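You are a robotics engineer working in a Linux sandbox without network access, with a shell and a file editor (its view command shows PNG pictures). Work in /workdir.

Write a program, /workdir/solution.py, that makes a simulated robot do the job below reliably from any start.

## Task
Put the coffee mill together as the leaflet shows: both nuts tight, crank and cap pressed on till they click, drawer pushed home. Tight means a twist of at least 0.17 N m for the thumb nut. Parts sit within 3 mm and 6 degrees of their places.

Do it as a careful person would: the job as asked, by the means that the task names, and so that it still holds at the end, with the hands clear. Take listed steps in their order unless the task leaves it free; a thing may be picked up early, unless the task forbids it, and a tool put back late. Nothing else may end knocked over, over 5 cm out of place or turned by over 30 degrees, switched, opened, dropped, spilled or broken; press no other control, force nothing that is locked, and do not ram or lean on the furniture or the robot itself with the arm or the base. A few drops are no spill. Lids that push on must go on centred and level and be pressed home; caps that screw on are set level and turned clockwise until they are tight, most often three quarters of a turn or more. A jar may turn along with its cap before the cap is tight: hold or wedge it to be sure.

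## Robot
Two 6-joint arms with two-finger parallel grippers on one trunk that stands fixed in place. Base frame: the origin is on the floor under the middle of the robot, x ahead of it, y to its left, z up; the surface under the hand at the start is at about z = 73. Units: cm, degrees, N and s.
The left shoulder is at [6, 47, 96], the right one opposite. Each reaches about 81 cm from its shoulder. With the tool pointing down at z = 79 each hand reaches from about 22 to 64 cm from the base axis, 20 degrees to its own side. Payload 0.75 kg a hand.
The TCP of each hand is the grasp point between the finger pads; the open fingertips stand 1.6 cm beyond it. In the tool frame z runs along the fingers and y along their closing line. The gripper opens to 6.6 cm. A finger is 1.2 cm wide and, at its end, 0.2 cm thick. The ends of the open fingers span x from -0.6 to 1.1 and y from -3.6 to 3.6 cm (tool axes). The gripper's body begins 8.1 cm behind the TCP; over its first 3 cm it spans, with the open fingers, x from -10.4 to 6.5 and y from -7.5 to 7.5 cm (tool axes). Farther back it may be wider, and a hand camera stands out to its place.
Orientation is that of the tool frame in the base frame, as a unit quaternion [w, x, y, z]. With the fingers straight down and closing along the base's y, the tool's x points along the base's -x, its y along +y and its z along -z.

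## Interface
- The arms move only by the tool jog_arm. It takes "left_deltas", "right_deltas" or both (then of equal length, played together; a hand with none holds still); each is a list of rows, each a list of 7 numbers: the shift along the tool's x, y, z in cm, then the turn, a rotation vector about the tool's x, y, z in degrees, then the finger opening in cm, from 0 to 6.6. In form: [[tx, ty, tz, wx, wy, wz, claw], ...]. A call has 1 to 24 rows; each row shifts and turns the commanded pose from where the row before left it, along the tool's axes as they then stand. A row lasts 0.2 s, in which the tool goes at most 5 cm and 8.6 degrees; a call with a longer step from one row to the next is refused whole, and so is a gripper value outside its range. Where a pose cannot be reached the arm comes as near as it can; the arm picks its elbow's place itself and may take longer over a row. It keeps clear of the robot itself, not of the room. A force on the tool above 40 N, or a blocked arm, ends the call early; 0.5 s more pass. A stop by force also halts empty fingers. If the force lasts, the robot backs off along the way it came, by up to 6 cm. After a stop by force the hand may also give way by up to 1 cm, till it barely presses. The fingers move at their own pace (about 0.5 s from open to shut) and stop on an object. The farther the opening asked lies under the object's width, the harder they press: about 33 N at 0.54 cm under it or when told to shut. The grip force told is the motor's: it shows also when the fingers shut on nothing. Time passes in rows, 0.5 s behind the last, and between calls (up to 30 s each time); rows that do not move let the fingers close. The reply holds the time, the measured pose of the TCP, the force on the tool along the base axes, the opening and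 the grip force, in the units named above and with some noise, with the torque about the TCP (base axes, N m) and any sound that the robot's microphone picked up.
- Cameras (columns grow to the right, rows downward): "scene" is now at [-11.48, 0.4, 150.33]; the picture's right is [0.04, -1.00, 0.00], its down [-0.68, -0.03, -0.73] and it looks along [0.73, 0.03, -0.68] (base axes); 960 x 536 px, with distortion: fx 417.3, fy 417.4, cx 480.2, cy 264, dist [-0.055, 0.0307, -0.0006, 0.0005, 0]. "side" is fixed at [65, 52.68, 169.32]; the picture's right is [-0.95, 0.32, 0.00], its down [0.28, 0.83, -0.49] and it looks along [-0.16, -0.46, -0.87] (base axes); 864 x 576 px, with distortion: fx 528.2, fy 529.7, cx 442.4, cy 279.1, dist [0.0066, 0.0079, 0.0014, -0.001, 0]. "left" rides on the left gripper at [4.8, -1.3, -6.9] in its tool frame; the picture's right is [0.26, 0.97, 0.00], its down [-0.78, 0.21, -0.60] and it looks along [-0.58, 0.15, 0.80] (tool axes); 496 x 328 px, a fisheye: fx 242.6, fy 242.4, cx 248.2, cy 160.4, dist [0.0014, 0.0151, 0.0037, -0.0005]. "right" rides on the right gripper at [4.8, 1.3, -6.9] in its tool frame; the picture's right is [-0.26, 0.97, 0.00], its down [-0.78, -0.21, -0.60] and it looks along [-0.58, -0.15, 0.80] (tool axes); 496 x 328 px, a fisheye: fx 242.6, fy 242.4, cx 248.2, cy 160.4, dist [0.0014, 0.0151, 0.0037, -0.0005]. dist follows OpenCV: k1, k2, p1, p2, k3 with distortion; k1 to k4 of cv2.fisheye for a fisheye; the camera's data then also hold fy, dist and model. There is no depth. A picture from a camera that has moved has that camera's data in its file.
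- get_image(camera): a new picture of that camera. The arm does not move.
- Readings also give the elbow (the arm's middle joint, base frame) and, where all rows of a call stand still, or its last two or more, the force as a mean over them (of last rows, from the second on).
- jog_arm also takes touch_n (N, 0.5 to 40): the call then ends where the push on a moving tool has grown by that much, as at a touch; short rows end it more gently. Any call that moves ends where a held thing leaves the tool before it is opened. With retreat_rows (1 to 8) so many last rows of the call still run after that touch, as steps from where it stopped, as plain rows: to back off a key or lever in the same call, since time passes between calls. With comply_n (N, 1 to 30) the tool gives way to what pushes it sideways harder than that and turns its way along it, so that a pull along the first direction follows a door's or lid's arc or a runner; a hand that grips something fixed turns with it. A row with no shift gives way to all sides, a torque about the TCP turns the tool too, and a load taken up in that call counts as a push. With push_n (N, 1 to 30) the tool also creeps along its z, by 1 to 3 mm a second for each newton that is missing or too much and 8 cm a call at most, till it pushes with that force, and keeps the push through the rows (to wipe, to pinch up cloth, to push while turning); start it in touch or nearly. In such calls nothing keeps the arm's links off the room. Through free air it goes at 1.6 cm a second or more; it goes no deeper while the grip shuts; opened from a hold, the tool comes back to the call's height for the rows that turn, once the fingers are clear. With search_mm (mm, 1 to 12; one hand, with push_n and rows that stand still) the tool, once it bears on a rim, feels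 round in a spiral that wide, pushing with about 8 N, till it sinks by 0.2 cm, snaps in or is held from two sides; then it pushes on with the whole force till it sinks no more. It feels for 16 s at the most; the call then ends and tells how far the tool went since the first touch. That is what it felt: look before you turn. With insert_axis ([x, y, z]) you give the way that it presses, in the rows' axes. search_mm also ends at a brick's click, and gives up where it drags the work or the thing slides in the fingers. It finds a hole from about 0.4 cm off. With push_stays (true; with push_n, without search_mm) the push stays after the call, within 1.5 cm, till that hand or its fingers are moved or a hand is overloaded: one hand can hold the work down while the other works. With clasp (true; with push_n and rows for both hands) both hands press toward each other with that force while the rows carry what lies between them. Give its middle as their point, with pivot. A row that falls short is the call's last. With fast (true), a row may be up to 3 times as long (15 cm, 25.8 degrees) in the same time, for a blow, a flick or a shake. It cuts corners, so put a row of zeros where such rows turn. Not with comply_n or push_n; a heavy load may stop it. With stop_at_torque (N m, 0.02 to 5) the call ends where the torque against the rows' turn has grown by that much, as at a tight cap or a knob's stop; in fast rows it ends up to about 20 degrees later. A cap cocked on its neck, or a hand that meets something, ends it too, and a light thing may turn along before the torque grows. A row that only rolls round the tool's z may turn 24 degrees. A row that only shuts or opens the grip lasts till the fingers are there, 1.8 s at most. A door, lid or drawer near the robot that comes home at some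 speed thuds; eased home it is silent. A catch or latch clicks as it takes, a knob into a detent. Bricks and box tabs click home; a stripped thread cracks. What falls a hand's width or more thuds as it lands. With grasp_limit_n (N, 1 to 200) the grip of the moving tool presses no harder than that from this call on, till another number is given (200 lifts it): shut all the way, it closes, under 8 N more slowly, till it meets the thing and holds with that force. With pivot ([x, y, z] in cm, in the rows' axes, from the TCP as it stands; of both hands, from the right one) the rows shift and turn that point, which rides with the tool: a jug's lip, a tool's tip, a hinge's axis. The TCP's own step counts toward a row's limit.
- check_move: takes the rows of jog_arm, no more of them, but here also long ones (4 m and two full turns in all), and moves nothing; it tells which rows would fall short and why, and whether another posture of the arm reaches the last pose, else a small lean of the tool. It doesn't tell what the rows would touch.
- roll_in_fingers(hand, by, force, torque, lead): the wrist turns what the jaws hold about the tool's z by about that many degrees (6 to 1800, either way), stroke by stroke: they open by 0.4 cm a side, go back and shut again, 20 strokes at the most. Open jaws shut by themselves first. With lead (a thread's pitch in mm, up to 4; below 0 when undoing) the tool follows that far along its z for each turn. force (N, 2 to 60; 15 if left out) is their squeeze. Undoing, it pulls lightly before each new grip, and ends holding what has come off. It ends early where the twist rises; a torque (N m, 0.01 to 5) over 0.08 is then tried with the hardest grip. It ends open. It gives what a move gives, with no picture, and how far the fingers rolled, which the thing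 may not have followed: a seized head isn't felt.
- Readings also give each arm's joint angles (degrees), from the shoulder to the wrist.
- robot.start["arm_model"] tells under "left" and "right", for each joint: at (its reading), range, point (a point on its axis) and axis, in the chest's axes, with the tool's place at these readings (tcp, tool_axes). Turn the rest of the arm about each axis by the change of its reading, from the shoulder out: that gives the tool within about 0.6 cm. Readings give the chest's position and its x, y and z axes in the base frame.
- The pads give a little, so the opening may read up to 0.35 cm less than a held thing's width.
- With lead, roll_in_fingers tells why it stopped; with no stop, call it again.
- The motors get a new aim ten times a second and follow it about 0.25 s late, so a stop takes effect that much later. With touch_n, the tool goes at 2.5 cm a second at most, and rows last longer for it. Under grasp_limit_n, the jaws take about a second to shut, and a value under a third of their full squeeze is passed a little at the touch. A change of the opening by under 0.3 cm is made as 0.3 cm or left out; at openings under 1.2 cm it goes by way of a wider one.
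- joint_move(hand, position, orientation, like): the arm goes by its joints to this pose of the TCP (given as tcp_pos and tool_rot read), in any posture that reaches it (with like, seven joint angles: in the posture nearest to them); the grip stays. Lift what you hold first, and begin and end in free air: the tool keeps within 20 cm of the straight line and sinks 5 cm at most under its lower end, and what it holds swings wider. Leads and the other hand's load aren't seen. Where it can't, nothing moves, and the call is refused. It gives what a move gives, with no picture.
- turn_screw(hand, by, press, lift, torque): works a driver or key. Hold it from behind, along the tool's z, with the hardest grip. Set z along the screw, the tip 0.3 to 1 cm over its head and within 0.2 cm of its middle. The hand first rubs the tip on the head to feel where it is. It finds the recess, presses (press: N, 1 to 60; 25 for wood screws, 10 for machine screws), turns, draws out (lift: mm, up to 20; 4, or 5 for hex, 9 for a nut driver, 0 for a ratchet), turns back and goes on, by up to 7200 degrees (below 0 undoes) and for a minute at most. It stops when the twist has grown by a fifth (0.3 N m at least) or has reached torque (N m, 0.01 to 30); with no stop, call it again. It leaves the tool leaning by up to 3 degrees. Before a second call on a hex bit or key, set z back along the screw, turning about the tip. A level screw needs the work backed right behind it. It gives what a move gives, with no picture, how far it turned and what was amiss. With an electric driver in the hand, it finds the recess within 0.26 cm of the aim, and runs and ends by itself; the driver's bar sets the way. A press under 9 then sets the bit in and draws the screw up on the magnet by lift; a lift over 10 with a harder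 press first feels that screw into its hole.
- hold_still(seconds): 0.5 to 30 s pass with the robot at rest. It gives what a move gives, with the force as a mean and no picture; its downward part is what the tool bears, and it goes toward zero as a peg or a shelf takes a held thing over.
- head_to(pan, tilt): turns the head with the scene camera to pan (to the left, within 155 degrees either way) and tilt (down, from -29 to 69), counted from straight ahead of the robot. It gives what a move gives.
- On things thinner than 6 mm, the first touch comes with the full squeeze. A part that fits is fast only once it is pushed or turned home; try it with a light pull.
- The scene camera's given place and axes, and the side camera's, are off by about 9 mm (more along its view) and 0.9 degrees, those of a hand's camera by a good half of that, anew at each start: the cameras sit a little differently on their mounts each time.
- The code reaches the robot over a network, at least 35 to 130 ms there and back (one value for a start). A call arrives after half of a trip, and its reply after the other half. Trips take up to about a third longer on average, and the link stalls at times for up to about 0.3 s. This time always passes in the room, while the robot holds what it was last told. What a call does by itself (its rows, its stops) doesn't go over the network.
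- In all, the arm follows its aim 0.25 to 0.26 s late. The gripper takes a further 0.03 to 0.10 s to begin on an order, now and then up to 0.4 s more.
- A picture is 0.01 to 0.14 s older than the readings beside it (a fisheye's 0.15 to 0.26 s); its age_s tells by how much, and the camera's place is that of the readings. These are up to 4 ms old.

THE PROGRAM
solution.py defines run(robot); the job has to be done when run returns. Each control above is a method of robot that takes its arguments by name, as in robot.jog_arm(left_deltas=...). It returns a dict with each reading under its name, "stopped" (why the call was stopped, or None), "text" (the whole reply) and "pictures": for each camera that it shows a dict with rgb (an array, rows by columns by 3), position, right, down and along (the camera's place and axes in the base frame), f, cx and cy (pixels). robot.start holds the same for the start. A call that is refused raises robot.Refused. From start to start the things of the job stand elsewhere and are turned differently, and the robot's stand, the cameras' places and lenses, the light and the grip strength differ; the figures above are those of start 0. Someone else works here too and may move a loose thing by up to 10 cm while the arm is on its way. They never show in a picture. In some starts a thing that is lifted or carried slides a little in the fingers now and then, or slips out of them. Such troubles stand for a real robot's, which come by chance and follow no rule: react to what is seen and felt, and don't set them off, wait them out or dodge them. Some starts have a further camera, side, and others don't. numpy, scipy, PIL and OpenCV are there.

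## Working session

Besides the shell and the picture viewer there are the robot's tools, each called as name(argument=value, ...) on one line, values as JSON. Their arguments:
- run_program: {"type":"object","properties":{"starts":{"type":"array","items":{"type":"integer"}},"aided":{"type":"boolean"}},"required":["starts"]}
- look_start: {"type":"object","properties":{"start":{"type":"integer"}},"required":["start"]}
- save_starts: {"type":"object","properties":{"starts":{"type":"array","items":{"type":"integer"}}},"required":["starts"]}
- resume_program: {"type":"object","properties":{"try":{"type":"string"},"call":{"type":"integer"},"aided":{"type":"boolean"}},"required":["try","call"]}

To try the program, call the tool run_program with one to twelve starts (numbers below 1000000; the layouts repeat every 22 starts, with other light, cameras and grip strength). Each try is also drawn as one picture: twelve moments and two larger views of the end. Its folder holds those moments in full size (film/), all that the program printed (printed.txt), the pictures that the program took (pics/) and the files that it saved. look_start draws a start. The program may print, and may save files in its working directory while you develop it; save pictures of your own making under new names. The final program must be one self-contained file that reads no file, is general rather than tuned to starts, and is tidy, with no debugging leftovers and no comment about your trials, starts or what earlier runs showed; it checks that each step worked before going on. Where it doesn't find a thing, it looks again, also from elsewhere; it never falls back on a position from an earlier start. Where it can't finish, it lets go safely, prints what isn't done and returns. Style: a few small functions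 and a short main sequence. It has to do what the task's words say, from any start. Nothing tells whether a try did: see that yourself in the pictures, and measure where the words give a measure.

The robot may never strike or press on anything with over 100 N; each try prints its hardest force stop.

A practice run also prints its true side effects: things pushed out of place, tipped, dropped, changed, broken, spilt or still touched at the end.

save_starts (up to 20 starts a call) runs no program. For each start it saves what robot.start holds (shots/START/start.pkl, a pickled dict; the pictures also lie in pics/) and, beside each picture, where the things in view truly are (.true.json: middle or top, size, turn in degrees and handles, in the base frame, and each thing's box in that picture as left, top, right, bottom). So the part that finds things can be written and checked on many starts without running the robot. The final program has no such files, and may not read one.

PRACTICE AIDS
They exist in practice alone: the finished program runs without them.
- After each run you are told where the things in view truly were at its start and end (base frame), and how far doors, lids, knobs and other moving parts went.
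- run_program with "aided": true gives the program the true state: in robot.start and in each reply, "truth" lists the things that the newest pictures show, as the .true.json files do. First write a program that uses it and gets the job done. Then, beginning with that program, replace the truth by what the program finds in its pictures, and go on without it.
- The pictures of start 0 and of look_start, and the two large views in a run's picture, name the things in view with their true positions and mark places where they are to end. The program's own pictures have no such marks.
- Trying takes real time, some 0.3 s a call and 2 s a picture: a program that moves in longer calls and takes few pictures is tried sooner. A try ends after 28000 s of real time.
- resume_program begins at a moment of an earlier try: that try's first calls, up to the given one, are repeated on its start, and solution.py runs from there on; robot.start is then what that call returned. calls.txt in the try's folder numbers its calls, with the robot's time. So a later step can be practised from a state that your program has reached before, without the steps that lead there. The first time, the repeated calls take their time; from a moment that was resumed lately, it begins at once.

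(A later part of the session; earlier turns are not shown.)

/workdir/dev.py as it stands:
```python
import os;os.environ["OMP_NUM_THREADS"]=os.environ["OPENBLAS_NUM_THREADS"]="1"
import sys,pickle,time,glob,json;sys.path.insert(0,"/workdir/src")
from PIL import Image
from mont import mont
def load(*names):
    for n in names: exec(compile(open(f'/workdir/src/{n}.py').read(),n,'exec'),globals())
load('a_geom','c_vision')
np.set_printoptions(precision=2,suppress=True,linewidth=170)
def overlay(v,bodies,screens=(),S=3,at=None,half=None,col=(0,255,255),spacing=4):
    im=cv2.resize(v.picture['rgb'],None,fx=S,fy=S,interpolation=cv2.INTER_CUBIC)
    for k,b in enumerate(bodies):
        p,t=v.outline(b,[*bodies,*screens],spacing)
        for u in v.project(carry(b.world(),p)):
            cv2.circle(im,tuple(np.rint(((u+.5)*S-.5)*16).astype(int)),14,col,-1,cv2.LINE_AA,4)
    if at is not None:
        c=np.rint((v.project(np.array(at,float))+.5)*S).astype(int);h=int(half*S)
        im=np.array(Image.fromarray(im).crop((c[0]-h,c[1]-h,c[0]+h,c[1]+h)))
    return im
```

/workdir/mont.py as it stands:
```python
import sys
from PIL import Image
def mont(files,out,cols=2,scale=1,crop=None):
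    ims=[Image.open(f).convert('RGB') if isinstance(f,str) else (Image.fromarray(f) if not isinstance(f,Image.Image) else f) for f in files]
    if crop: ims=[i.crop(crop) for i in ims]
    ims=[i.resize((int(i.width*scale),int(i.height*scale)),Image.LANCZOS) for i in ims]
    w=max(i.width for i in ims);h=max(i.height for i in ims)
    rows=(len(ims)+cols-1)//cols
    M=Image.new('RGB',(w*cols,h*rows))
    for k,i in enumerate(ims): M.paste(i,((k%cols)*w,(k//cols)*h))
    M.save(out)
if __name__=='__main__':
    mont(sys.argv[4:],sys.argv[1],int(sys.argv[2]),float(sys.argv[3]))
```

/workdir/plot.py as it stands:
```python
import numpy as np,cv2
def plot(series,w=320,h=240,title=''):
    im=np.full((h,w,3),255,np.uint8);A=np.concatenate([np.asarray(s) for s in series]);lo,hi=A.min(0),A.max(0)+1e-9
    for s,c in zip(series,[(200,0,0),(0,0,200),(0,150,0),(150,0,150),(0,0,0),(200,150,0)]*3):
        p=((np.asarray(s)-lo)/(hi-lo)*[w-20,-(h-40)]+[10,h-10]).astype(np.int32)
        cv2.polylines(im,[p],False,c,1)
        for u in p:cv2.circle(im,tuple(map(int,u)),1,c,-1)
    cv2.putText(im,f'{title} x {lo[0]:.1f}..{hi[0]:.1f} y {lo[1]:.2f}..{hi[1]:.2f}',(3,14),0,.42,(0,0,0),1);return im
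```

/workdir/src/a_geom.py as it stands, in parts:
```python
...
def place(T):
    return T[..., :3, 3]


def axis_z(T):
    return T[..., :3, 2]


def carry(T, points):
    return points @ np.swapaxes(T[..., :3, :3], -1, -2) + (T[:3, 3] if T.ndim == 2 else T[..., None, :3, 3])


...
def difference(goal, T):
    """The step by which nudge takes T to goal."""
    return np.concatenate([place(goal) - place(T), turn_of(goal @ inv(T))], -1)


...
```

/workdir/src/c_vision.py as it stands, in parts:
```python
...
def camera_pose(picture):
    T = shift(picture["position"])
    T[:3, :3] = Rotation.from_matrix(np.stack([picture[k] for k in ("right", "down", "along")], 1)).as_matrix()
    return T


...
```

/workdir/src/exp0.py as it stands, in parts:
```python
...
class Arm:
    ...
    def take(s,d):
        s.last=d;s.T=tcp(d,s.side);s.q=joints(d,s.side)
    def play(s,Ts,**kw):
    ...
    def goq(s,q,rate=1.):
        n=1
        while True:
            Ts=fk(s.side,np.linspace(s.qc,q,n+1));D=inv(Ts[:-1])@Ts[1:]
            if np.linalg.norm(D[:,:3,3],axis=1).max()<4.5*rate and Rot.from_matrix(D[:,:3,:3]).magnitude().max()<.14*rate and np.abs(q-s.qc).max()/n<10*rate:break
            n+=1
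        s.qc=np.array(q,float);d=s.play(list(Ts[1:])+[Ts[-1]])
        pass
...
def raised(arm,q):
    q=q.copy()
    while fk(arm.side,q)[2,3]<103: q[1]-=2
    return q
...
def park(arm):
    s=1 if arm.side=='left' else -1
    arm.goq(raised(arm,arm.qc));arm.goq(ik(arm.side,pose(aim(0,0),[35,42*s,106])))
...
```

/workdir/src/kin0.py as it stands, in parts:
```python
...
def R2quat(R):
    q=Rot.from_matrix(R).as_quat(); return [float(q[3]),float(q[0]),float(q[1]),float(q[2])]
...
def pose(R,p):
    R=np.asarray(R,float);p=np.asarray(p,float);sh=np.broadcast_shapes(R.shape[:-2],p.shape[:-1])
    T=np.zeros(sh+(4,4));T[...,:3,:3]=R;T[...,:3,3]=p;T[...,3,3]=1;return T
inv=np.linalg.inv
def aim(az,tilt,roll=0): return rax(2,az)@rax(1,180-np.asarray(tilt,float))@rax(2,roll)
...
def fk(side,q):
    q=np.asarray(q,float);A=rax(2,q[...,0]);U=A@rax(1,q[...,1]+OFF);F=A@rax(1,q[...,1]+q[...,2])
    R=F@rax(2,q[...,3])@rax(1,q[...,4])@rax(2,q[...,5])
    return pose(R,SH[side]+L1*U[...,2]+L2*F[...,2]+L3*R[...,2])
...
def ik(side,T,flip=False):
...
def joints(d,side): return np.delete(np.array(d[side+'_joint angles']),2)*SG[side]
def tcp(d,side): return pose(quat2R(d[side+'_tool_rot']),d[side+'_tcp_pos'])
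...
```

View /workdir/v/a.png

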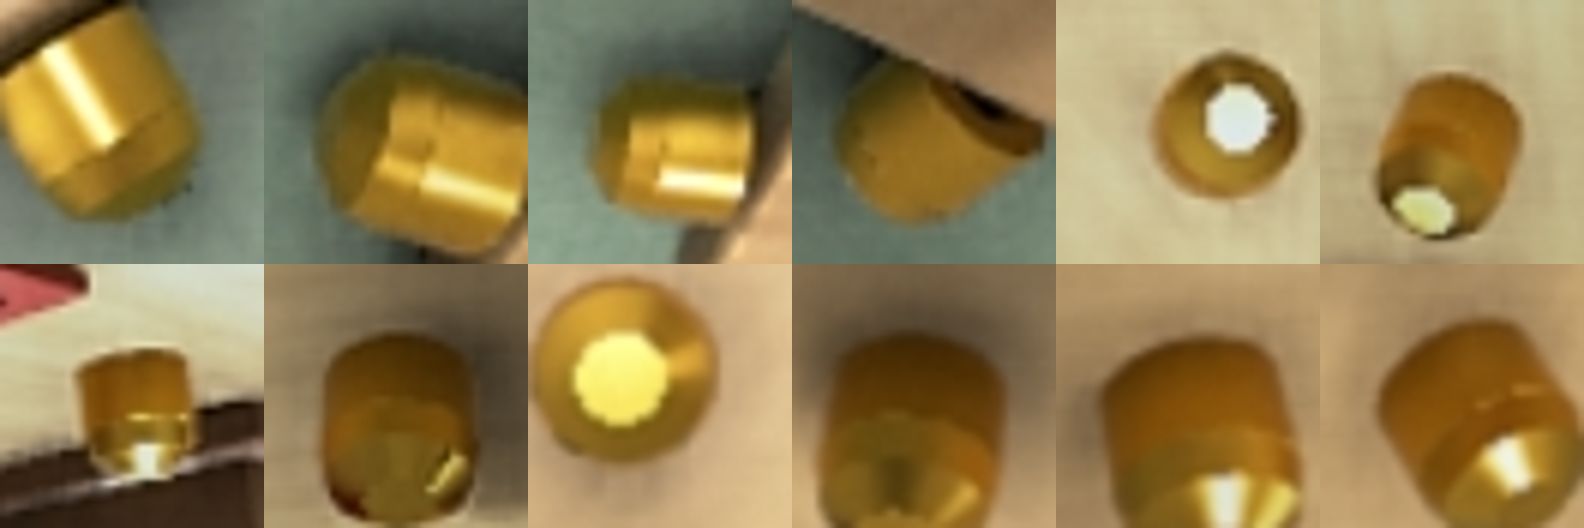

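View /workdir/v/b.png

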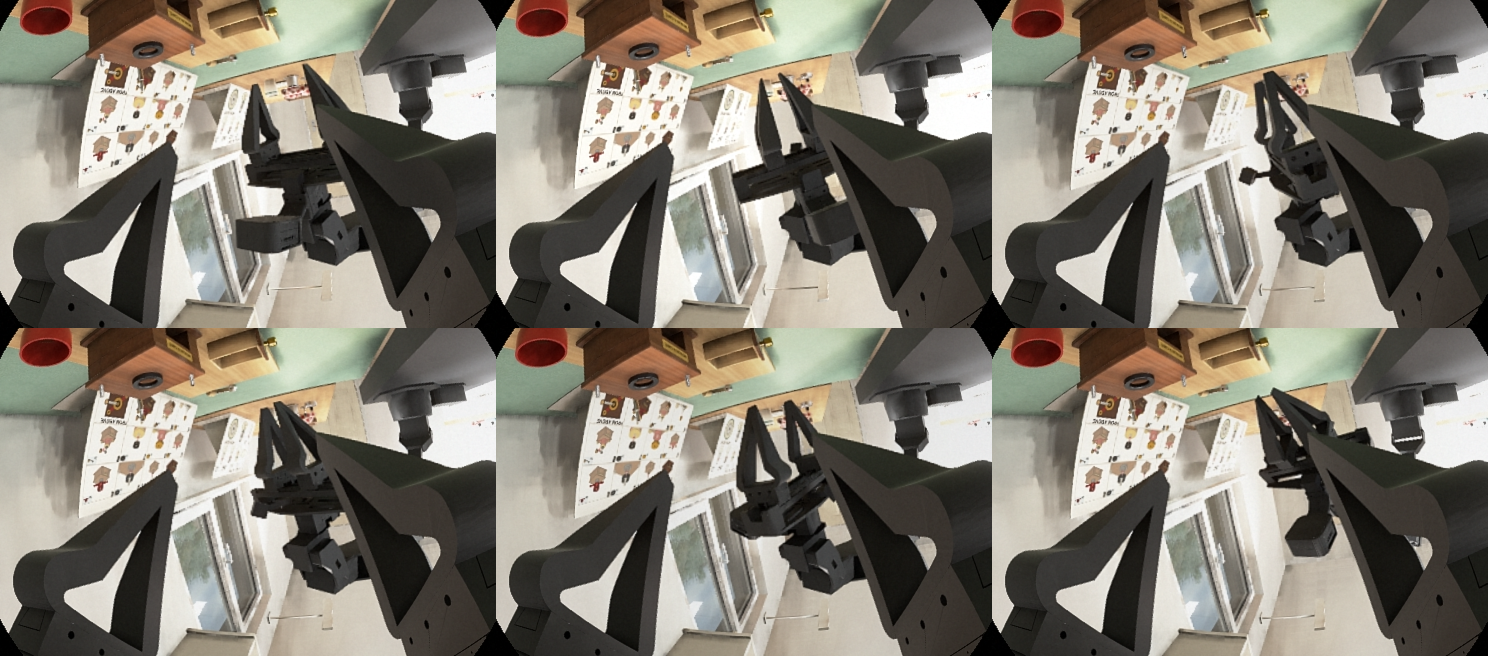

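```bash
cd /workdir; cat > m9.py <<'EOF'
from dev import *
import kin0
O=pickle.load(open(f'runs/007_start0/log.pkl','rb'))
es=[e for e in O if e['side']=='right']
np.set_printoptions(precision=2,suppress=True,linewidth=200)
for e in es[:60:2]+es[73:100:2]:
    d=e['last'];qi=kin0.ik('right',kin0.tcp(d,'right'));print(e['tag'],round(d['time_s'],1),e['qc']-es[0]['qc'],e['qc']-qi,kin0.joints(d,'right')-qi)
EOF
python3 m9.py
```

```text
go 11.1 [0. 0. 0. 0. 0. 0.] [-0.14  0.05  0.22 -0.16 -0.52  0.15] [-0.04  0.14 -0.21  0.1   0.23 -0.07]
step 12.8 [-0.4 -0.4 -0.4 -0.4 -0.4 -0.4] [-0.26 -0.44  0.36 -0.03 -0.48  0.01] [ 0.05  0.06 -0.17 -0.07  0.17  0.08]
step 14.5 [-0.8 -0.8 -0.8 -0.8 -0.8 -0.8] [-0.04 -0.86  0.44 -0.29 -0.78  0.36] [-0.04  0.04 -0.09 -0.03  0.07 -0.06]
step 16.1 [-1.2 -1.2 -1.2 -1.2 -1.2 -1.2] [-0.21 -1.31  0.59  0.01 -1.06  0.09] [-0.01 -0.02  0.06 -0.13 -0.01  0.07]
step 17.8 [-1.6 -1.6 -1.6 -1.6 -1.6 -1.6] [-0.22 -1.65  0.4  -0.23 -0.66  0.14] [-0.02  0.04 -0.03  0.13  0.09 -0.18]
step 19.4 [-2. -2. -2. -2. -2. -2.] [-0.23 -1.97  0.27 -0.09 -0.65 -0.07] [-0.03  0.13 -0.17  0.07  0.2  -0.19]
step 21.3 [-2.4 -2.4 -2.4 -2.4 -2.4 -2.4] [-0.1  -2.33  0.89 -0.16 -1.28 -0.03] [-0.   -0.04  0.16  0.1  -0.13 -0.15]
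step 22.9 [-2.8 -2.8 -2.8 -2.8 -2.8 -2.8] [-0.14 -2.16  0.55 -0.51 -0.73  0.37] [ 0.06  0.04 -0.19 -0.05  0.22 -0.06]
step 24.5 [-3.2 -3.2 -3.2 -3.2 -3.2 -3.2] [-0.32 -2.24  0.63  0.09 -0.79 -0.21] [-0.02  0.06 -0.21  0.15  0.26 -0.23]
step 26.3 [-2.8 -2.8 -2.8 -2.8 -2.8 -2.8] [ 0.09 -1.79  0.78 -0.43 -0.44  0.46] [-0.01  0.11 -0.15  0.03  0.11 -0.06]
step 28.5 [-2.4 -2.4 -2.4 -2.4 -2.4 -2.4] [ 0.07 -1.42  0.75  0.29 -0.45 -0.23] [-0.02 -0.03  0.12 -0.05 -0.2  -0.06]
step 30.4 [-2. -2. -2. -2. -2. -2.] [ 0.27 -0.96  0.87 -0.46 -0.63  0.56] [ 0.07  0.04  0.04 -0.    0.02  0.03]
step 32.1 [-1.6 -1.6 -1.6 -1.6 -1.6 -1.6] [ 0.18 -0.43  0.33  0.5  -0.54 -0.28] [-0.02  0.07 -0.2   0.16  0.11 -0.2 ]
step 33.7 [-1.2 -1.2 -1.2 -1.2 -1.2 -1.2] [ 0.06 -0.04  0.47  0.63 -0.16 -0.32] [-0.04  0.05 -0.16  0.29  0.19 -0.25]
step 35.4 [-0.8 -0.8 -0.8 -0.8 -0.8 -0.8] [ 0.2  -0.28  0.84  0.22 -0.61 -0.12] [-0.    0.12 -0.09  0.08  0.15 -0.04]
step 37.2 [-0.4 -0.4 -0.4 -0.4 -0.4 -0.4] [ 0.1  -0.3   1.14  0.13 -0.71  0.02] [ 0.   -0.01  0.1  -0.   -0.06 -0.  ]
step 38.8 [0. 0. 0. 0. 0. 0.] [ 0.08 -0.15  0.99  0.53 -0.56 -0.41] [-0.02 -0.15  0.25  0.19 -0.21 -0.23]
step 40.4 [0.4 0.4 0.4 0.4 0.4 0.4] [ 0.18 -0.05  0.85  0.37 -0.32 -0.29] [-0.02  0.05 -0.08  0.13  0.03 -0.11]
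step 42.1 [0.8 0.8 0.8 0.8 0.8 0.8] [ 0.1   0.09  0.52  0.46 -0.17 -0.27] [ 0.01  0.09 -0.11 -0.18  0.08  0.1 ]
step 43.7 [1.2 1.2 1.2 1.2 1.2 1.2] [ 0.04  0.16  0.57  0.6  -0.31 -0.47] [-0.05  0.05 -0.07 -0.04  0.04 -0.1 ]
step 45.4 [1.6 1.6 1.6 1.6 1.6 1.6] [ 0.1   0.33  0.2   0.54  0.06 -0.44] [ 0.01  0.03 -0.13  0.11  0.11 -0.16]
step 47.2 [1.2 1.2 1.2 1.2 1.2 1.2] [-0.18 -0.37  0.65 -0.1  -1.22  0.  ] [ 0.02  0.02 -0.08  0.06  0.03 -0.02]
step 48.8 [0.8 0.8 0.8 0.8 0.8 0.8] [-0.28 -0.8   0.73 -0.22 -1.06  0.03] [ 0.02  0.   -0.01 -0.06  0.1   0.01]
step 50.5 [0.4 0.4 0.4 0.4 0.4 0.4] [-0.14 -1.21  0.23 -0.43 -0.53  0.24] [-0.04 -0.01 -0.11 -0.07  0.12  0.02]
step 52.1 [0. 0. 0. 0. 0. 0.] [-0.23 -1.6   0.61 -0.11 -1.02  0.05] [-0.02 -0.01 -0.02 -0.15 -0.07  0.13]
step 53.8 [-0.4 -0.4 -0.4 -0.4 -0.4 -0.4] [-0.18 -1.98  0.34 -0.38 -0.81  0.25] [ 0.03  0.02  0.01 -0.02 -0.06  0.03]
step 55.5 [-0.8 -0.8 -0.8 -0.8 -0.8 -0.8] [-0.21 -2.1   0.86 -0.1  -0.47 -0.15] [-0.01 -0.01 -0.08 -0.04  0.08 -0.07]
step 57.1 [-1.2 -1.2 -1.2 -1.2 -1.2 -1.2] [-0.17 -2.27  1.11 -0.32 -1.17  0.21] [ 0.04  0.02  0.08  0.04 -0.12 -0.12]
step 58.7 [-1.6 -1.6 -1.6 -1.6 -1.6 -1.6] [-0.24 -2.44  1.17 -0.23 -1.33  0.02] [-0.04  0.05  0.03  0.14  0.02 -0.3 ]
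step 60.6 [-2. -2. -2. -2. -2. -2.] [-0.27 -2.23  0.87 -0.11 -1.09 -0.17] [ 0.04  0.07 -0.06  0.05  0.06 -0.09]
hold 75.8 [-1.6 -1.6 -1.6 -1.6 -1.6 -1.6] [ 0.21 -0.47  0.74  0.02 -0.35  0.08] [ 0.01  0.03  0.01 -0.12  0.01  0.06]
hold 83.0 [-1.6 -1.6 -1.6 -1.6 -1.6 -1.6] [ 0.11 -0.57  0.76  0.21 -0.42 -0.12] [ 0.01  0.03  0.03  0.08 -0.07 -0.14]
fine 84.7 [-1.7 -1.8 -1.7 -1.7 -1.7 -1.7] [ 0.04 -0.79  0.81  0.11 -1.11 -0.11] [ 0.04  0.    0.18 -0.03 -0.16 -0.03]
fine 86.4 [-1.8 -2.  -1.8 -1.8 -1.8 -1.8] [-0.09 -0.93  1.01  0.1  -1.06 -0.19] [ 0.01  0.07 -0.13  0.06  0.2  -0.02]
fine 88.1 [-1.9 -2.2 -1.9 -1.9 -1.9 -1.9] [-0.14 -1.12  0.42  0.05 -0.26 -0.26] [ 0.07  0.07 -0.01 -0.09  0.09  0.02]
fine 89.8 [-2.  -2.4 -2.  -2.  -2.  -2. ] [-0.15 -1.28  0.52 -0.09 -0.8   0.03] [ 0.06  0.12 -0.11  0.07  0.16 -0.1 ]
fine 91.5 [-2.1 -2.6 -2.1 -2.1 -2.1 -2.1] [-0.26 -1.51  0.95  0.04 -1.12 -0.01] [-0.06 -0.01 -0.08  0.2   0.13 -0.13]
fine 93.1 [-2.2 -2.8 -2.2 -2.2 -2.2 -2.2] [-0.19 -1.67  0.72 -0.06 -0.58 -0.02] [ 0.01  0.03 -0.02  0.2  -0.03 -0.24]
fine 94.7 [-2.3 -3.  -2.3 -2.3 -2.3 -2.3] [-0.18 -1.86  0.71 -0.15 -0.67 -0.12] [ 0.02  0.04  0.08  0.01 -0.02 -0.05]
fine 96.4 [-2.4 -3.2 -2.4 -2.4 -2.4 -2.4] [-0.16 -1.93  0.48 -0.23 -0.87  0.13] [ 0.04  0.07 -0.15  0.03  0.18  0.  ]
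fine 98.1 [-2.5 -3.4 -2.5 -2.5 -2.5 -2.5] [-0.16 -2.03  0.55 -0.23 -0.74  0.17] [-0.05  0.06  0.02  0.03  0.01 -0.06]
fine 99.8 [-2.6 -3.6 -2.6 -2.6 -2.6 -2.6] [-0.15 -1.84  0.55  0.01 -0.62 -0.41] [-0.04  0.06  0.11  0.07 -0.07 -0.14]
fine 101.5 [-2.7 -3.8 -2.7 -2.7 -2.7 -2.7] [-0.12 -2.    0.44 -0.25 -0.46 -0.28] [-0.02  0.    0.01 -0.09 -0.01 -0.  ]
fine 103.2 [-2.8 -4.  -2.8 -2.8 -2.8 -2.8] [-0.05 -2.2   0.82 -0.41 -0.98  0.15] [ 0.05 -0.    0.08 -0.05 -0.03  0.12]
```

```bash
cd /workdir; cat > m9.py <<'EOF'
from dev import *
import kin0
np.set_printoptions(precision=3,suppress=True,linewidth=200)
D=pickle.load(open('runs/006_start0/log.pkl','rb'))
for side in('left','right'):
    es=[e for e in D['log'] if e['camera']==side and e['tag']=='box']
    print(es[0]['pic']['position'],es[0]['pic']['right'],es[0]['last'][side+'_tool_rot'],es[0]['last'][side+'_tcp_pos'],es[0]['last'][side+'_joint angles'])
    for nm,f in(('tcp',lambda e:e['T']),('fk',lambda e:kin0.fk(side,e['q']))):
        M=np.array([inv(f(e))@camera_pose(e['pic']) for e in es]);d=difference(M,M[0][None]);print(nm,'vs cam',d.std(0))
    print('fk vs tcp',np.array([difference(kin0.fk(side,e['q']),e['T']) for e in es]).std(0))
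    es=[e for e in D['log'] if e['camera']==side and e['tag']=='own']
    for e in es:print(e['pic']['position'],e['pic']['along'],e['last'][side+'_tool_rot'],e['last'][side+'_tcp_pos'],e['q'])
O=pickle.load(open(f'runs/007_start0/log.pkl','rb'))
es=[e for e in O if e['side']=='right']
for e in es[70:100]:
    d=e['last'];print(e['tag'],d['right_tcp_pos'],np.array(d['right_tcp_pos'])-place(kin0.fk('right',e['qc'])),d['right_tool_rot'],kin0.joints(d,'right'),e['qc']-kin0.joints(d,'right'))
EOF
python3 m9.py
```

```text
[46.32 -2.38 95.3 ] [-0.799  0.503 -0.33 ] [0.124, -0.365, 0.915, -0.116] [50.99, 0.88, 89.08] [48.4, 56.9, 0.0, 32.2, -9.1, 73.6, 93.1]
tcp vs cam [0.072 0.053 0.038 0.063 0.05  0.044]
fk vs cam [0.075 0.059 0.045 0.054 0.04  0.048]
fk vs tcp [0.032 0.032 0.032 0.086 0.051 0.07 ]
[ 30.39  41.01 112.8 ] [ 0.57   0.142 -0.809] [-0.005, 0.001, 1.0, -0.006] [35.06, 42.09, 105.83] [ -9.  -12.  103.5  -0.8  88.9  -8.9]
[ 30.37  41.02 112.8 ] [ 0.57   0.143 -0.809] [-0.005, 0.001, 1.0, -0.006] [35.04, 42.11, 105.83] [ -9.  -12.  103.5  -0.8  88.9  -8.9]
[ 30.37  41.03 112.81] [ 0.57   0.143 -0.809] [-0.005, 0.001, 1.0, -0.005] [35.04, 42.13, 105.83] [ -9.  -12.  103.5  -0.7  88.9  -8.9]
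[ 30.39  41.04 112.82] [ 0.57   0.144 -0.809] [-0.005, 0.001, 1.0, -0.005] [35.03, 42.14, 105.84] [ -9.  -12.  103.5  -0.6  88.9  -8.9]
[ 30.38  41.05 112.84] [ 0.57   0.143 -0.809] [-0.005, 0.001, 1.0, -0.005] [35.03, 42.14, 105.86] [ -9.  -12.  103.5  -0.7  89.   -8.8]
[34.72  7.28 85.25] [0.401 0.715 0.573] [0.427, 0.221, 0.868, 0.128] [42.45, 4.03, 83.87] [67.8, 52.9, 0.0, 63.6, -61.7, 55.4, 130.2]
tcp vs cam [0.024 0.017 0.014 0.068 0.048 0.05 ]
fk vs cam [0.035 0.026 0.029 0.051 0.042 0.041]
fk vs tcp [0.023 0.033 0.038 0.074 0.077 0.063]
[ 30.35 -40.81 112.73] [ 0.573 -0.148 -0.806] [-0.002, 0.002, 1.0, 0.004] [35.08, -42.03, 105.83] [  9.3 -12.  103.5   0.5  88.7   9.5]
[ 30.33 -40.82 112.73] [ 0.573 -0.149 -0.806] [-0.003, 0.002, 1.0, 0.003] [35.06, -42.06, 105.83] [  9.3 -12.  103.5   0.4  88.7   9.5]
[ 30.33 -40.81 112.76] [ 0.573 -0.146 -0.807] [-0.003, 0.001, 1.0, 0.005] [35.04, -42.03, 105.81] [  9.3 -12.  103.6   0.6  88.7   9.4]
[ 30.32 -40.83 112.76] [ 0.573 -0.147 -0.806] [-0.003, 0.001, 1.0, 0.004] [35.03, -42.05, 105.82] [  9.3 -12.1 103.6   0.5  88.8   9.4]
[ 30.31 -40.84 112.77] [ 0.572 -0.145 -0.807] [-0.003, 0.001, 1.0, 0.005] [35.02, -42.03, 105.83] [  9.3 -12.1 103.6   0.7  88.8   9.3]
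step [58.68, -0.94, 96.2] [ 0.392 -0.211 -0.245] [0.374, -0.321, 0.863, 0.106] [42.4 46.4 47.9 -6.9 40.4  4.9] [ 0.297 -0.896  1.333  0.339 -0.952  0.123]
step [58.34, -0.72, 95.84] [ 0.318 -0.129 -0.153] [0.369, -0.322, 0.865, 0.11] [42.6 46.4 48.3 -6.3 40.3  4.9] [ 0.297 -0.696  1.133 -0.061 -0.652  0.323]
step [58.05, -0.55, 95.55] [ 0.296 -0.094  0.007] [0.366, -0.321, 0.867, 0.111] [42.9 46.4 48.8 -6.3 40.2  5.4] [ 0.197 -0.496  0.833  0.139 -0.352  0.023]
hold [58.03, -0.57, 95.46] [ 0.276 -0.114 -0.083] [0.365, -0.321, 0.867, 0.111] [42.9 46.4 48.9 -6.3 40.2  5.4] [ 0.197 -0.496  0.733  0.139 -0.352  0.023]
hold [57.99, -0.52, 95.39] [ 0.236 -0.064 -0.153] [0.365, -0.321, 0.867, 0.111] [42.9 46.4 48.9 -6.3 40.2  5.4] [ 0.197 -0.496  0.733  0.139 -0.352  0.023]
hold [57.97, -0.52, 95.34] [ 0.216 -0.064 -0.203] [0.364, -0.321, 0.867, 0.11] [43.  46.5 48.9 -6.3 40.2  5.4] [ 0.097 -0.596  0.733  0.139 -0.352  0.023]
fine [57.93, -0.58, 95.29] [ 0.109 -0.091 -0.426] [0.362, -0.321, 0.868, 0.11] [43.  46.5 48.9 -6.3 40.5  5.4] [ 0.047 -0.696  0.683  0.089 -0.702 -0.027]
fine [57.93, -0.63, 95.28] [ 0.041 -0.107 -0.609] [0.361, -0.322, 0.869, 0.108] [43.  46.5 48.9 -6.4 40.7  5.4] [-0.003 -0.796  0.633  0.139 -0.952 -0.077]
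fine [57.97, -0.6, 95.47] [ 0.014 -0.043 -0.593] [0.363, -0.322, 0.868, 0.109] [43.  46.5 48.5 -6.4 41.   5.4] [-0.053 -0.896  0.983  0.089 -1.302 -0.127]
fine [58.01, -0.53, 95.62] [-0.012  0.061 -0.616] [0.365, -0.322, 0.867, 0.109] [43.  46.5 48.3 -6.4 40.9  5.4] [-0.103 -0.996  1.133  0.039 -1.252 -0.177]
fine [58.1, -0.51, 95.47] [ 0.012  0.116 -0.94 ] [0.368, -0.322, 0.865, 0.11] [43.  46.5 48.8 -6.6 39.9  5.4] [-0.153 -1.096  0.583  0.189 -0.302 -0.227]
fine [58.1, -0.51, 95.48] [-0.054  0.151 -1.104] [0.368, -0.322, 0.865, 0.11] [43.  46.5 48.9 -6.6 39.9  5.4] [-0.203 -1.196  0.433  0.139 -0.352 -0.277]
fine [58.05, -0.54, 95.55] [-0.169  0.156 -1.208] [0.366, -0.323, 0.866, 0.109] [42.9 46.5 48.6 -6.5 40.4  5.2] [-0.153 -1.296  0.683 -0.011 -0.902 -0.127]
fine [58.14, -0.63, 95.58] [-0.144  0.102 -1.352] [0.367, -0.324, 0.865, 0.108] [42.9 46.5 48.6 -6.4 40.4  4.9] [-0.203 -1.396  0.633 -0.161 -0.952  0.123]
fine [58.17, -0.59, 95.78] [-0.179  0.178 -1.327] [0.367, -0.324, 0.865, 0.108] [42.8 46.5 48.2 -6.4 40.7  4.8] [-0.153 -1.496  0.983 -0.211 -1.302  0.173]
fine [58.24, -0.59, 95.9] [-0.173  0.214 -1.381] [0.37, -0.325, 0.864, 0.107] [42.8 46.4 48.1 -6.5 40.6  4.8] [-0.203 -1.496  1.033 -0.161 -1.252  0.123]
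fine [58.28, -0.63, 95.93] [-0.197  0.211 -1.526] [0.37, -0.325, 0.864, 0.107] [42.8 46.4 48.1 -6.5 40.6  4.7] [-0.253 -1.596  0.983 -0.211 -1.302  0.173]
fine [58.45, -0.65, 96.0] [-0.09   0.229 -1.631] [0.374, -0.324, 0.862, 0.108] [42.7 46.4 48.3 -6.5 39.8  4.6] [-0.203 -1.696  0.733 -0.261 -0.552  0.223]
fine [58.44, -0.69, 95.98] [-0.164  0.226 -1.826] [0.373, -0.326, 0.862, 0.108] [42.6 46.4 48.3 -6.4 40.   4.4] [-0.153 -1.796  0.683 -0.411 -0.802  0.373]
fine [58.56, -0.73, 96.09] [-0.106  0.224 -1.891] [0.375, -0.323, 0.862, 0.108] [42.6 46.4 48.3 -6.7 39.8  4.8] [-0.203 -1.896  0.633 -0.161 -0.652 -0.077]
fine [58.57, -0.73, 96.12] [-0.159  0.263 -2.036] [0.375, -0.323, 0.862, 0.108] [42.6 46.3 48.3 -6.7 39.8  4.8] [-0.253 -1.896  0.583 -0.211 -0.702 -0.127]
fine [58.62, -0.89, 96.13] [-0.17   0.141 -2.201] [0.375, -0.325, 0.862, 0.106] [42.5 46.3 48.2 -6.7 40.1  4.5] [-0.203 -1.996  0.633 -0.261 -1.052  0.123]
fine [58.75, -0.85, 96.34] [-0.102  0.221 -2.166] [0.379, -0.324, 0.86, 0.107] [42.4 46.3 48.2 -6.8 39.6  4.5] [-0.153 -2.096  0.583 -0.211 -0.602  0.073]
fine [58.79, -0.93, 96.43] [-0.123  0.18  -2.252] [0.379, -0.325, 0.86, 0.106] [42.3 46.2 48.2 -6.8 39.7  4.3] [-0.103 -2.096  0.533 -0.261 -0.752  0.223]
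fine [58.78, -0.98, 96.43] [-0.194  0.17  -2.428] [0.378, -0.326, 0.86, 0.105] [42.3 46.1 48.1 -6.8 40.   4.1] [-0.153 -2.096  0.583 -0.311 -1.102  0.373]
fine [58.98, -1.03, 97.05] [-0.054  0.16  -1.983] [0.385, -0.321, 0.859, 0.107] [42.2 45.8 48.2 -7.1 39.4  4.7] [-0.103 -1.896  0.433 -0.061 -0.552 -0.277]
fine [58.97, -1.07, 97.05] [-0.124  0.161 -2.159] [0.384, -0.321, 0.859, 0.107] [42.2 45.7 48.1 -7.1 39.5  4.7] [-0.153 -1.896  0.483 -0.111 -0.702 -0.327]
fine [59.09, -1.07, 97.16] [-0.064  0.202 -2.225] [0.387, -0.321, 0.858, 0.108] [42.1 45.7 48.1 -7.1 39.2  4.6] [-0.103 -1.996  0.433 -0.161 -0.452 -0.277]
fine [59.1, -1.07, 97.21] [-0.113  0.243 -2.352] [0.387, -0.322, 0.857, 0.108] [42.1 45.7 48.1 -7.1 39.2  4.5] [-0.153 -2.096  0.383 -0.211 -0.502 -0.227]
fine [59.25, -1.21, 97.42] [-0.021  0.145 -2.318] [0.388, -0.323, 0.857, 0.106] [42.  45.7 47.7 -7.  39.6  4.2] [-0.103 -2.196  0.733 -0.361 -0.952  0.023]
```

```bash
cd /workdir; cat > m9.py <<'EOF'
from dev import *
import kin0
from plot import plot
A=pickle.load(open('armerr.pkl','rb'))
def grav(side,q):
    def h(q):
        T=kin0.fk(side,q);w=place(T)-20*axis_z(T);el=np.cos(np.radians(q[1]+11.25))*30.6
        return (el*.5*1.+(el+w[2]-96)/2*.8+(w[2]-96)*.3+(carry(T,np.array([-1.,0,-10]))[2]-96)*.7)*.098
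    return np.array([(h(q+.01*e)-h(q))/np.radians(.01) for e in np.eye(6)])
ims=[]
for run in A:
  for side in('left','right'):
    es=[a for a in A[run] if a['side']==side]
    q=np.array([a['q'] for a in es]);qc=np.array([a['qc'] for a in es]);d=np.sign(np.diff(q,axis=0));big=np.abs(np.diff(q,axis=0))>3;o=(qc-q)[1:];g=np.array([grav(side,x) for x in q[1:]])
    print(run,side)
    for j in range(6):
        m=big[:,j];M=np.c_[d[m,j],np.ones(m.sum()),g[m,j],d[m,j]*np.abs(g[m,j])]
        x=np.linalg.solve(M.T@M+1e-2*np.eye(4),M.T@o[m,j]);print('  ',j,m.sum(),x,'rms %.2f'%np.std(o[m,j]-M@x),'g',g[m,j].min().round(1),g[m,j].max().round(1),'up %.2f dn %.2f'%(o[m,j][d[m,j]<0].mean(),o[m,j][d[m,j]>0].mean()))
EOF
python3 m9.py
```

```text
006_start0 left
   0 18 [0.11 0.02 0.   0.  ] rms 0.14 g 0.0 0.0 up -0.09 dn 0.13
   1 18 [ 1.32  2.43  0.29 -0.1 ] rms 0.66 g -10.7 -7.7 up -0.65 dn -0.26
   2 20 [ 2.2  -5.31 -1.45 -0.5 ] rms 0.44 g -4.3 -3.3 up 0.74 dn 0.63
   3 21 [ 0.21  0.11  0.53 -0.42] rms 0.36 g -0.4 0.5 up -0.05 dn 0.33
   4 20 [-0.04 -0.3   1.55 -0.17] rms 0.30 g -0.3 0.2 up -0.39 dn -0.62
   5 21 [ 0.12 -0.11  3.89  3.26] rms 0.48 g -0.0 0.1 up -0.26 dn 0.00
006_start0 right
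   0 18 [0.08 0.   0.   0.  ] rms 0.09 g 0.0 0.0 up -0.08 dn 0.08
   1 17 [ 1.87  3.08  0.32 -0.15] rms 0.74 g -10.9 -7.2 up -0.40 dn 0.04
   2 16 [-3.09  4.77  1.12  0.72] rms 0.64 g -4.4 -3.3 up -0.13 dn 0.05
   3 18 [ 0.1   0.08  0.94 -0.63] rms 0.31 g -0.5 0.5 up -0.06 dn 0.24
   4 17 [-0.27 -0.21 -0.19  1.42] rms 0.43 g -0.4 0.3 up -0.28 dn -0.19
   5 21 [ 0.15 -0.04  2.48 -0.13] rms 0.45 g -0.0 0.0 up -0.15 dn 0.06
006_start2 left
   0 19 [ 0.05 -0.06  0.    0.  ] rms 0.10 g 0.0 0.0 up -0.11 dn -0.01
   1 20 [ 1.75  1.79  0.22 -0.12] rms 0.59 g -10.8 -7.2 up -0.82 dn 0.11
   2 20 [ 2.77 -2.96 -0.76 -0.61] rms 0.45 g -4.4 -3.2 up 0.04 dn 0.36
   3 19 [-0.07  0.18  0.03  0.44] rms 0.23 g -0.5 0.5 up 0.13 dn 0.21
   4 20 [ 0.09 -0.21  0.33 -0.33] rms 0.28 g -0.3 0.3 up -0.25 dn -0.23
   5 20 [ 0.09 -0.07 -0.12  2.8 ] rms 0.36 g -0.0 0.0 up -0.21 dn 0.09
006_start2 right
   0 17 [0.07 0.1  0.   0.  ] rms 0.06 g 0.0 0.0 up 0.03 dn 0.16
   1 15 [ 1.64  1.79  0.17 -0.16] rms 0.41 g -10.7 -7.5 up 0.10 dn 0.01
   2 17 [ 3.53 -3.91 -0.93 -0.82] rms 0.46 g -4.4 -2.8 up 0.03 dn 0.01
   3 19 [ 0.12 -0.2   1.04 -1.28] rms 0.21 g -0.4 0.5 up -0.22 dn -0.15
   4 19 [ 0.17 -0.26  0.08 -0.75] rms 0.29 g -0.5 0.6 up -0.19 dn -0.26
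   5 20 [ 0.17  0.19  0.2  -2.08] rms 0.19 g -0.0 0.1 up 0.07 dn 0.33
006_start3 left
   0 18 [ 0.04 -0.05  0.    0.  ] rms 0.14 g 0.0 0.0 up -0.09 dn -0.01
   1 20 [ 4.88  2.18  0.23 -0.44] rms 0.81 g -11.0 -8.2 up -0.59 dn -0.07
   2 18 [ 6.03 -7.71 -1.97 -1.39] rms 0.67 g -4.5 -3.5 up 0.90 dn 0.80
   3 21 [ 0.39  0.21  0.23 -0.76] rms 0.25 g -0.5 0.5 up -0.02 dn 0.41
   4 18 [ 0.08 -0.41  0.82 -0.14] rms 0.37 g -0.4 0.2 up -0.62 dn -0.49
   5 20 [ 0.3  -0.06 -1.01 -2.31] rms 0.42 g -0.0 0.1 up -0.29 dn 0.19
006_start3 right
   0 20 [0.04 0.04 0.   0.  ] rms 0.11 g 0.0 0.0 up -0.00 dn 0.07
   1 19 [ 1.21  1.44  0.2  -0.06] rms 0.65 g -10.6 -6.7 up -1.03 dn -0.01
   2 19 [ 2.34 -3.55 -1.01 -0.51] rms 0.47 g -4.3 -3.1 up 0.26 dn 0.74
   3 21 [ 0.17  0.15 -0.22 -0.11] rms 0.23 g -0.6 0.5 up 0.05 dn 0.26
   4 19 [ 0.18 -0.41  0.55 -0.37] rms 0.22 g -0.3 0.3 up -0.56 dn -0.27
   5 19 [0.19 0.12 4.53 1.  ] rms 0.32 g -0.0 0.0 up -0.10 dn 0.39
```

```bash
cd /workdir; cat src/kin0.py src/exp0.py > solution.py; cat >> solution.py <<'EOF'
def run(robot):
    L=Arm(robot,'left');a=Arm(robot,'right');out=[];rng=np.random.default_rng(0)
    park(L);park(a)
    def rec(tag,**k): out.append(dict(tag=tag,qc=a.qc.copy(),last={k:v for k,v in a.last.items() if k not in('pictures','truth')},**k))
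    def ease(q,n):
        s=(1-np.cos(np.linspace(0,np.pi,n+1)[1:]))/2;Q=a.qc+s[:,None]*(q-a.qc);a.qc=np.array(q);a.play(list(fk('right',Q)))
    T0=pose(aim(40,42),[55.5,0.5,94]);q0=ik('right',T0);a.goq(raised(a,q0));ease(q0,10);rec('go')
    for k in range(5):a.take(robot.hold_still(seconds=.5));rec('hold')
    for k in range(6):a.play([a.cmd]);rec('zero')
    for k in range(3):
        ease(ik('right',pose(aim(40,42),[55.5,0.5+.3*(k+1),94])),1);rec('step')
        for i in range(4):a.take(robot.hold_still(seconds=.5));rec('hold')
    for k in range(16):
        p=np.array([55,-3,93])+rng.uniform(-3,3,3);R=aim(rng.uniform(25,50),rng.uniform(40,50))
        ease(ik('right',pose(R,p+[0,0,5])),8);q=ik('right',pose(R,p));ease(q+[0,0,.5,0,-.5,0],12);rec('first',goal=q)
        for i in range(6):
            ease(a.qc+(q-a.q)*(1 if k%2 else .6),1 if k%4<2 else 5);rec('iter',goal=q,k=k)
    print(robot.check_move(right_deltas=[[0,0,0,0,0,0,6.6]]));print(robot.check_move(right_deltas=[[0,0,60,0,0,0,6.6]]));print('cmd',a.cmd[:3,3],R2quat(a.cmd[:3,:3]))
    for k in range(3):
        T=pose(aim(40,42),[55.5-k,0.5,97]);a.take(robot.joint_move(hand='right',position=T[:3,3].tolist(),orientation=R2quat(T[:3,:3])));a.cmd=T;a.qc=ik('right',T);rec('jm')
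        ease(ik('right',pose(aim(40,42),[55.5-k,0.5,93])),10);rec('afterjm')
    print(a.last['text'])
    a.g=2.;R=aim(45,20);ease(ik('right',pose(R,[31,-20,95])),16);ease(ik('right',pose(R,[31,-20,78])),16);rec('above')
    def down(n,s,**kw):
        v=(R.T@[0,0,-s]).tolist();a.take(robot.jog_arm(right_deltas=[v+[0,0,0,a.g]]*n,**kw));rec('t');print(kw,s,a.last['text'])
    down(20,.3,touch_n=4);down(1,0);down(8,-.3);down(20,.2,touch_n=8);down(1,0)
    down(5,-.3);down(10,0,push_n=10,insert_axis=(R.T@[0,0,-1]).tolist());down(1,0);down(10,0,push_n=25,insert_axis=(R.T@[0,0,-1]).tolist());down(1,0);down(10,-.4)
    down(3,0,push_n=10,search_mm=3,insert_axis=(R.T@[0,0,-1]).tolist());down(10,-.4)
    pickle.dump(out,open('log.pkl','wb'))
EOF
```

```text
(no output)
```

run_program(starts=[1,4])

```text
start 1: the program ran to its end; ended at 291 s after 183 calls; force stops 1, the hardest at 53 N; side effects: none; picture: runs/008_start1/film.png
truly, at the start (base frame, cm): burr spindle middle [62.4, 26.7, 79.5], turned -98.0 degrees; burr ring middle [50.8, 29.4, 75.3], turned 32.0 degrees; bean hopper middle [54.5, -19.5, 77.2], turned 0.0 degrees; hopper lid middle [68.4, -28.9, 74.9], turned 98.0 degrees; setting collar middle [40.6, -19.6, 74.5], turned 63.0 degrees; grounds drawer middle [39.9, 14.0, 76.0], turned 177.0 degrees; thumb nut middle [44.5, -28.2, 75.3], turned -166.0 degrees; thumb nut middle [58.6, -38.0, 75.3], turned 157.0 degrees; mill crank middle [56.9, 33.1, 74.9], turned -75.0 degrees; spindle cap middle [42.7, -32.5, 75.4], turned -120.0 degrees; mill box middle [55.5, -4.5, 79.1], turned -90.0 degrees; coffee mill board middle [54.5, -4.5, 73.7], turned -90.0 degrees
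truly, at the end (base frame, cm): burr spindle middle [62.4, 26.7, 79.5], turned -98.0 degrees; burr ring middle [50.8, 29.4, 75.3], turned 32.0 degrees; bean hopper middle [54.5, -19.5, 77.2], turned 0.0 degrees; hopper lid middle [68.4, -28.9, 74.9], turned 98.0 degrees; setting collar middle [40.6, -19.6, 74.5], turned 63.0 degrees; grounds drawer middle [39.9, 14.0, 76.0], turned 177.0 degrees; thumb nut middle [44.5, -28.2, 75.3], turned -166.0 degrees; thumb nut middle [58.6, -38.0, 75.3], turned 157.0 degrees; mill crank middle [56.9, 33.1, 74.9], turned -75.0 degrees; spindle cap middle [42.7, -32.5, 75.4], turned -120.0 degrees; coffee mill board middle [54.5, -4.5, 73.7], turned -90.0 degrees; mill box middle [55.5, -4.5, 79.1], turned -90.0 degrees
, -12.1, 0.0, 104.1, 0.9, 88.1, 9.2]
left_elbow: [5.51, 47.1, 126.61]
right_tcp_pos: [30.68, -20.29, 78.4]
right_tool_rot: [0.155, -0.378, 0.911, 0.06]
right_ft_force: [2.5, 3.4, -7.1]
right_torque: [0.14, -0.14, 0.08]
right_finger_gap: 2.01
right_finger_force: 0.1
right_joint angles: [48.0, 16.8, 0.0, 132.2, -6.7, 11.9, 9.2]
right_elbow: [15.59, -36.31, 122.99]
right joints allow a turn about the tool's z of: [170.0, -180.0]
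chest position: [0.02, -0.01, 95.99]
chest axes: [[1.0, 0.0, 0.0], [0.0, 1.0, 0.0], [0.0, 0.0, 1.0]]
head pan, tilt: [-8.7, 51.5]
stops so far: 1, the hardest at 53 N
{'push_n': 10, 'search_mm': 3, 'insert_axis': [0.3420201433256689, 0.0, 0.9396926207859083]} 0 time_s: 288.0
left_tcp_pos: [35.05, 41.95, 105.55]
left_tool_rot: [-0.002, 0.0, 1.0, -0.008]
left_ft_force: [-0.4, -1.2, -0.8]
left_mean force: [0.03, -0.09, 0.01]
left_torque: [0.03, -0.03, 0.05]
left_finger_gap: 6.6
left_finger_force: 0.0
left_joint angles: [9.3, -12.1, 0.0, 104.1, 0.9, 88.1, 9.2]
left_elbow: [5.51, 47.1, 126.61]
right_tcp_pos: [29.84, -20.6, 75.06]
right_tool_rot: [0.176, -0.373, 0.908, 0.072]
right_ft_force: [-4.3, -5.5, 20.1]
right_mean force: [-2.27, -2.22, 10.05]
right_torque: [0.03, 0.25, -0.07]
right_finger_gap: 2.01
right_finger_force: 0.1
right_joint angles: [48.8, 22.5, 0.0, 135.6, -85.7, 1.5, 89.5]
right_elbow: [17.21, -34.18, 121.39]
right joints allow a turn about the tool's z of: [50.0, -80.0]
the right tool went since the first touch: [-0.81, -0.43, 0.0]
chest position: [-0.01, 0.0, 95.99]
chest axes: [[1.0, 0.0, 0.0004], [0.0, 1.0, -0.0001], [-0.0004, 0.0001, 1.0]]
head pan, tilt: [-8.7, 51.5]
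stops so far: 1, the hardest at 53 N
{} -0.4 time_s: 290.6
left_tcp_pos: [35.05, 41.95, 105.55]
left_tool_rot: [-0.002, 0.0, 1.0, -0.008]
left_ft_force: [0.0, 0.0, 0.1]
left_torque: [0.01, 0.03, 0.0]
left_finger_gap: 6.6
left_finger_force: 0.0
left_joint angles: [9.3, -12.1, 0.0, 104.1, 0.9, 88.1, 9.2]
left_elbow: [5.51, 47.1, 126.61]
right_tcp_pos: [28.25, -22.05, 76.92]
right_tool_rot: [0.152, -0.384, 0.909, 0.059]
right_ft_force: [0.2, -1.3, -7.1]
right_torque: [0.14, -0.1, 0.09]
right_finger_gap: 2.01
right_finger_force: 0.1
right_joint angles: [49.2, 16.7, 0.0, 138.3, -14.6, 6.6, 17.6]
right_elbow: [15.29, -36.2, 123.01]
right joints allow a turn about the tool's z of: [160.0, -130.0]
chest position: [0.02, -0.01, 95.99]
chest axes: [[1.0, 0.0, 0.0], [0.0, 1.0, 0.0], [0.0, 0.0, 1.0]]
head pan, tilt: [-8.7, 51.5]
stops so far: 1, the hardest at 53 N

start 4: the program ran to its end; ended at 297 s after 183 calls; force stops 1, the hardest at 55 N; side effects: none; picture: runs/008_start4/film.png
truly, at the start (base frame, cm): burr spindle middle [63.1, 30.9, 79.5], turned -25.0 degrees; burr ring middle [52.4, 17.1, 75.3], turned 165.0 degrees; bean hopper middle [54.5, -14.5, 77.2], turned 0.0 degrees; hopper lid middle [65.4, -22.4, 75.4], turned 101.0 degrees; setting collar middle [53.6, -29.9, 75.1], turned -69.0 degrees; grounds drawer middle [40.2, 12.3, 76.2], turned 136.0 degrees; thumb nut middle [43.9, -8.5, 75.3], turned -15.0 degrees; thumb nut middle [42.8, -22.9, 75.3], turned 58.0 degrees; mill crank middle [53.8, 26.0, 75.6], turned 140.0 degrees; spindle cap middle [43.8, -4.3, 75.4], turned -162.0 degrees; mill box middle [55.5, 0.5, 79.1], turned -90.0 degrees; coffee mill board middle [54.5, 0.5, 73.7], turned -90.0 degrees
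truly, at the end (base frame, cm): burr spindle middle [63.1, 30.9, 79.5], turned -25.0 degrees; burr ring middle [52.4, 17.1, 75.3], turned 165.0 degrees; bean hopper middle [54.5, -14.5, 77.2], turned 0.0 degrees; hopper lid middle [65.4, -22.4, 75.4], turned 101.0 degrees; setting collar middle [53.6, -29.9, 75.1], turned -69.0 degrees; grounds drawer middle [40.2, 12.3, 76.2], turned 136.0 degrees; thumb nut middle [43.9, -8.5, 75.3], turned -15.0 degrees; thumb nut middle [42.8, -22.9, 75.3], turned 58.0 degrees; mill crank middle [53.8, 26.0, 75.6], turned 140.0 degrees; spindle cap middle [43.8, -4.3, 75.4], turned -162.0 degrees; coffee mill board middle [54.5, 0.5, 73.7], turned -90.0 degrees; mill box middle [55.5, 0.5, 79.1], turned -90.0 degrees
7, -12.0, 0.0, 103.2, 0.4, 89.1, 9.8]
left_elbow: [5.59, 47.09, 126.59]
right_tcp_pos: [30.58, -20.42, 78.54]
right_tool_rot: [0.148, -0.381, 0.911, 0.062]
right_ft_force: [0.0, 1.4, -7.0]
right_torque: [0.11, -0.13, 0.05]
right_finger_gap: 1.99
right_finger_force: 0.0
right_joint angles: [47.6, 16.5, 0.0, 132.0, -2.9, 13.1, 4.9]
right_elbow: [15.58, -36.5, 123.09]
right joints allow a turn about the tool's z of: [170.0, -180.0]
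chest position: [0.01, -0.01, 96.01]
chest axes: [[1.0, 0.0, 0.0], [0.0, 1.0, 0.0], [0.0, 0.0, 1.0]]
head pan, tilt: [14.4, 42.9]
stops so far: 1, the hardest at 55 N
{'push_n': 10, 'search_mm': 3, 'insert_axis': [0.3420201433256689, 0.0, 0.9396926207859083]} 0 time_s: 294.1
left_tcp_pos: [35.03, 41.88, 105.97]
left_tool_rot: [-0.003, -0.001, 1.0, -0.003]
left_ft_force: [0.1, -0.1, -0.4]
left_mean force: [-0.02, 0.02, 0.02]
left_torque: [-0.02, 0.0, 0.0]
left_finger_gap: 6.61
left_finger_force: 0.1
left_joint angles: [9.7, -12.0, 0.0, 103.2, 0.4, 89.1, 9.8]
left_elbow: [5.59, 47.09, 126.59]
right_tcp_pos: [30.4, -20.25, 75.19]
right_tool_rot: [0.167, -0.371, 0.911, 0.07]
right_ft_force: [-3.0, -9.8, 16.2]
right_mean force: [-2.13, -2.87, 10.49]
right_torque: [0.06, 0.15, 0.09]
right_finger_gap: 1.89
right_finger_force: 0.0
right_joint angles: [48.3, 22.8, 0.0, 133.7, -23.7, 3.0, 27.4]
right_elbow: [17.39, -34.19, 121.4]
right joints allow a turn about the tool's z of: [160.0, -90.0]
the right tool went since the first touch: [-0.3, -0.18, 0.01]
chest position: [-0.01, -0.01, 96.01]
chest axes: [[1.0, 0.0, 0.0002], [0.0, 1.0, 0.0], [-0.0002, 0.0, 1.0]]
head pan, tilt: [14.4, 42.9]
stops so far: 1, the hardest at 55 N
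{} -0.4 time_s: 296.6
left_tcp_pos: [35.03, 41.88, 105.97]
left_tool_rot: [-0.003, -0.001, 1.0, -0.003]
left_ft_force: [0.1, 0.9, -0.3]
left_torque: [0.03, 0.0, 0.0]
left_finger_gap: 6.61
left_finger_force: 0.0
left_joint angles: [9.7, -12.0, 0.0, 103.2, 0.4, 89.1, 9.8]
left_elbow: [5.59, 47.09, 126.59]
right_tcp_pos: [29.18, -19.95, 77.87]
right_tool_rot: [0.15, -0.389, 0.907, 0.063]
right_ft_force: [2.8, 4.2, -8.5]
right_torque: [0.13, -0.11, 0.04]
right_finger_gap: 1.99
right_finger_force: 0.0
right_joint angles: [50.1, 17.1, 0.0, 133.5, -6.8, 10.9, 10.2]
right_elbow: [15.3, -35.9, 122.9]
right joints allow a turn about the tool's z of: [170.0, -190.0]
chest position: [0.01, -0.01, 96.01]
chest axes: [[1.0, 0.0, 0.0], [0.0, 1.0, 0.0], [0.0, 0.0, 1.0]]
head pan, tilt: [14.4, 42.9]
stops so far: 1, the hardest at 55 N
```

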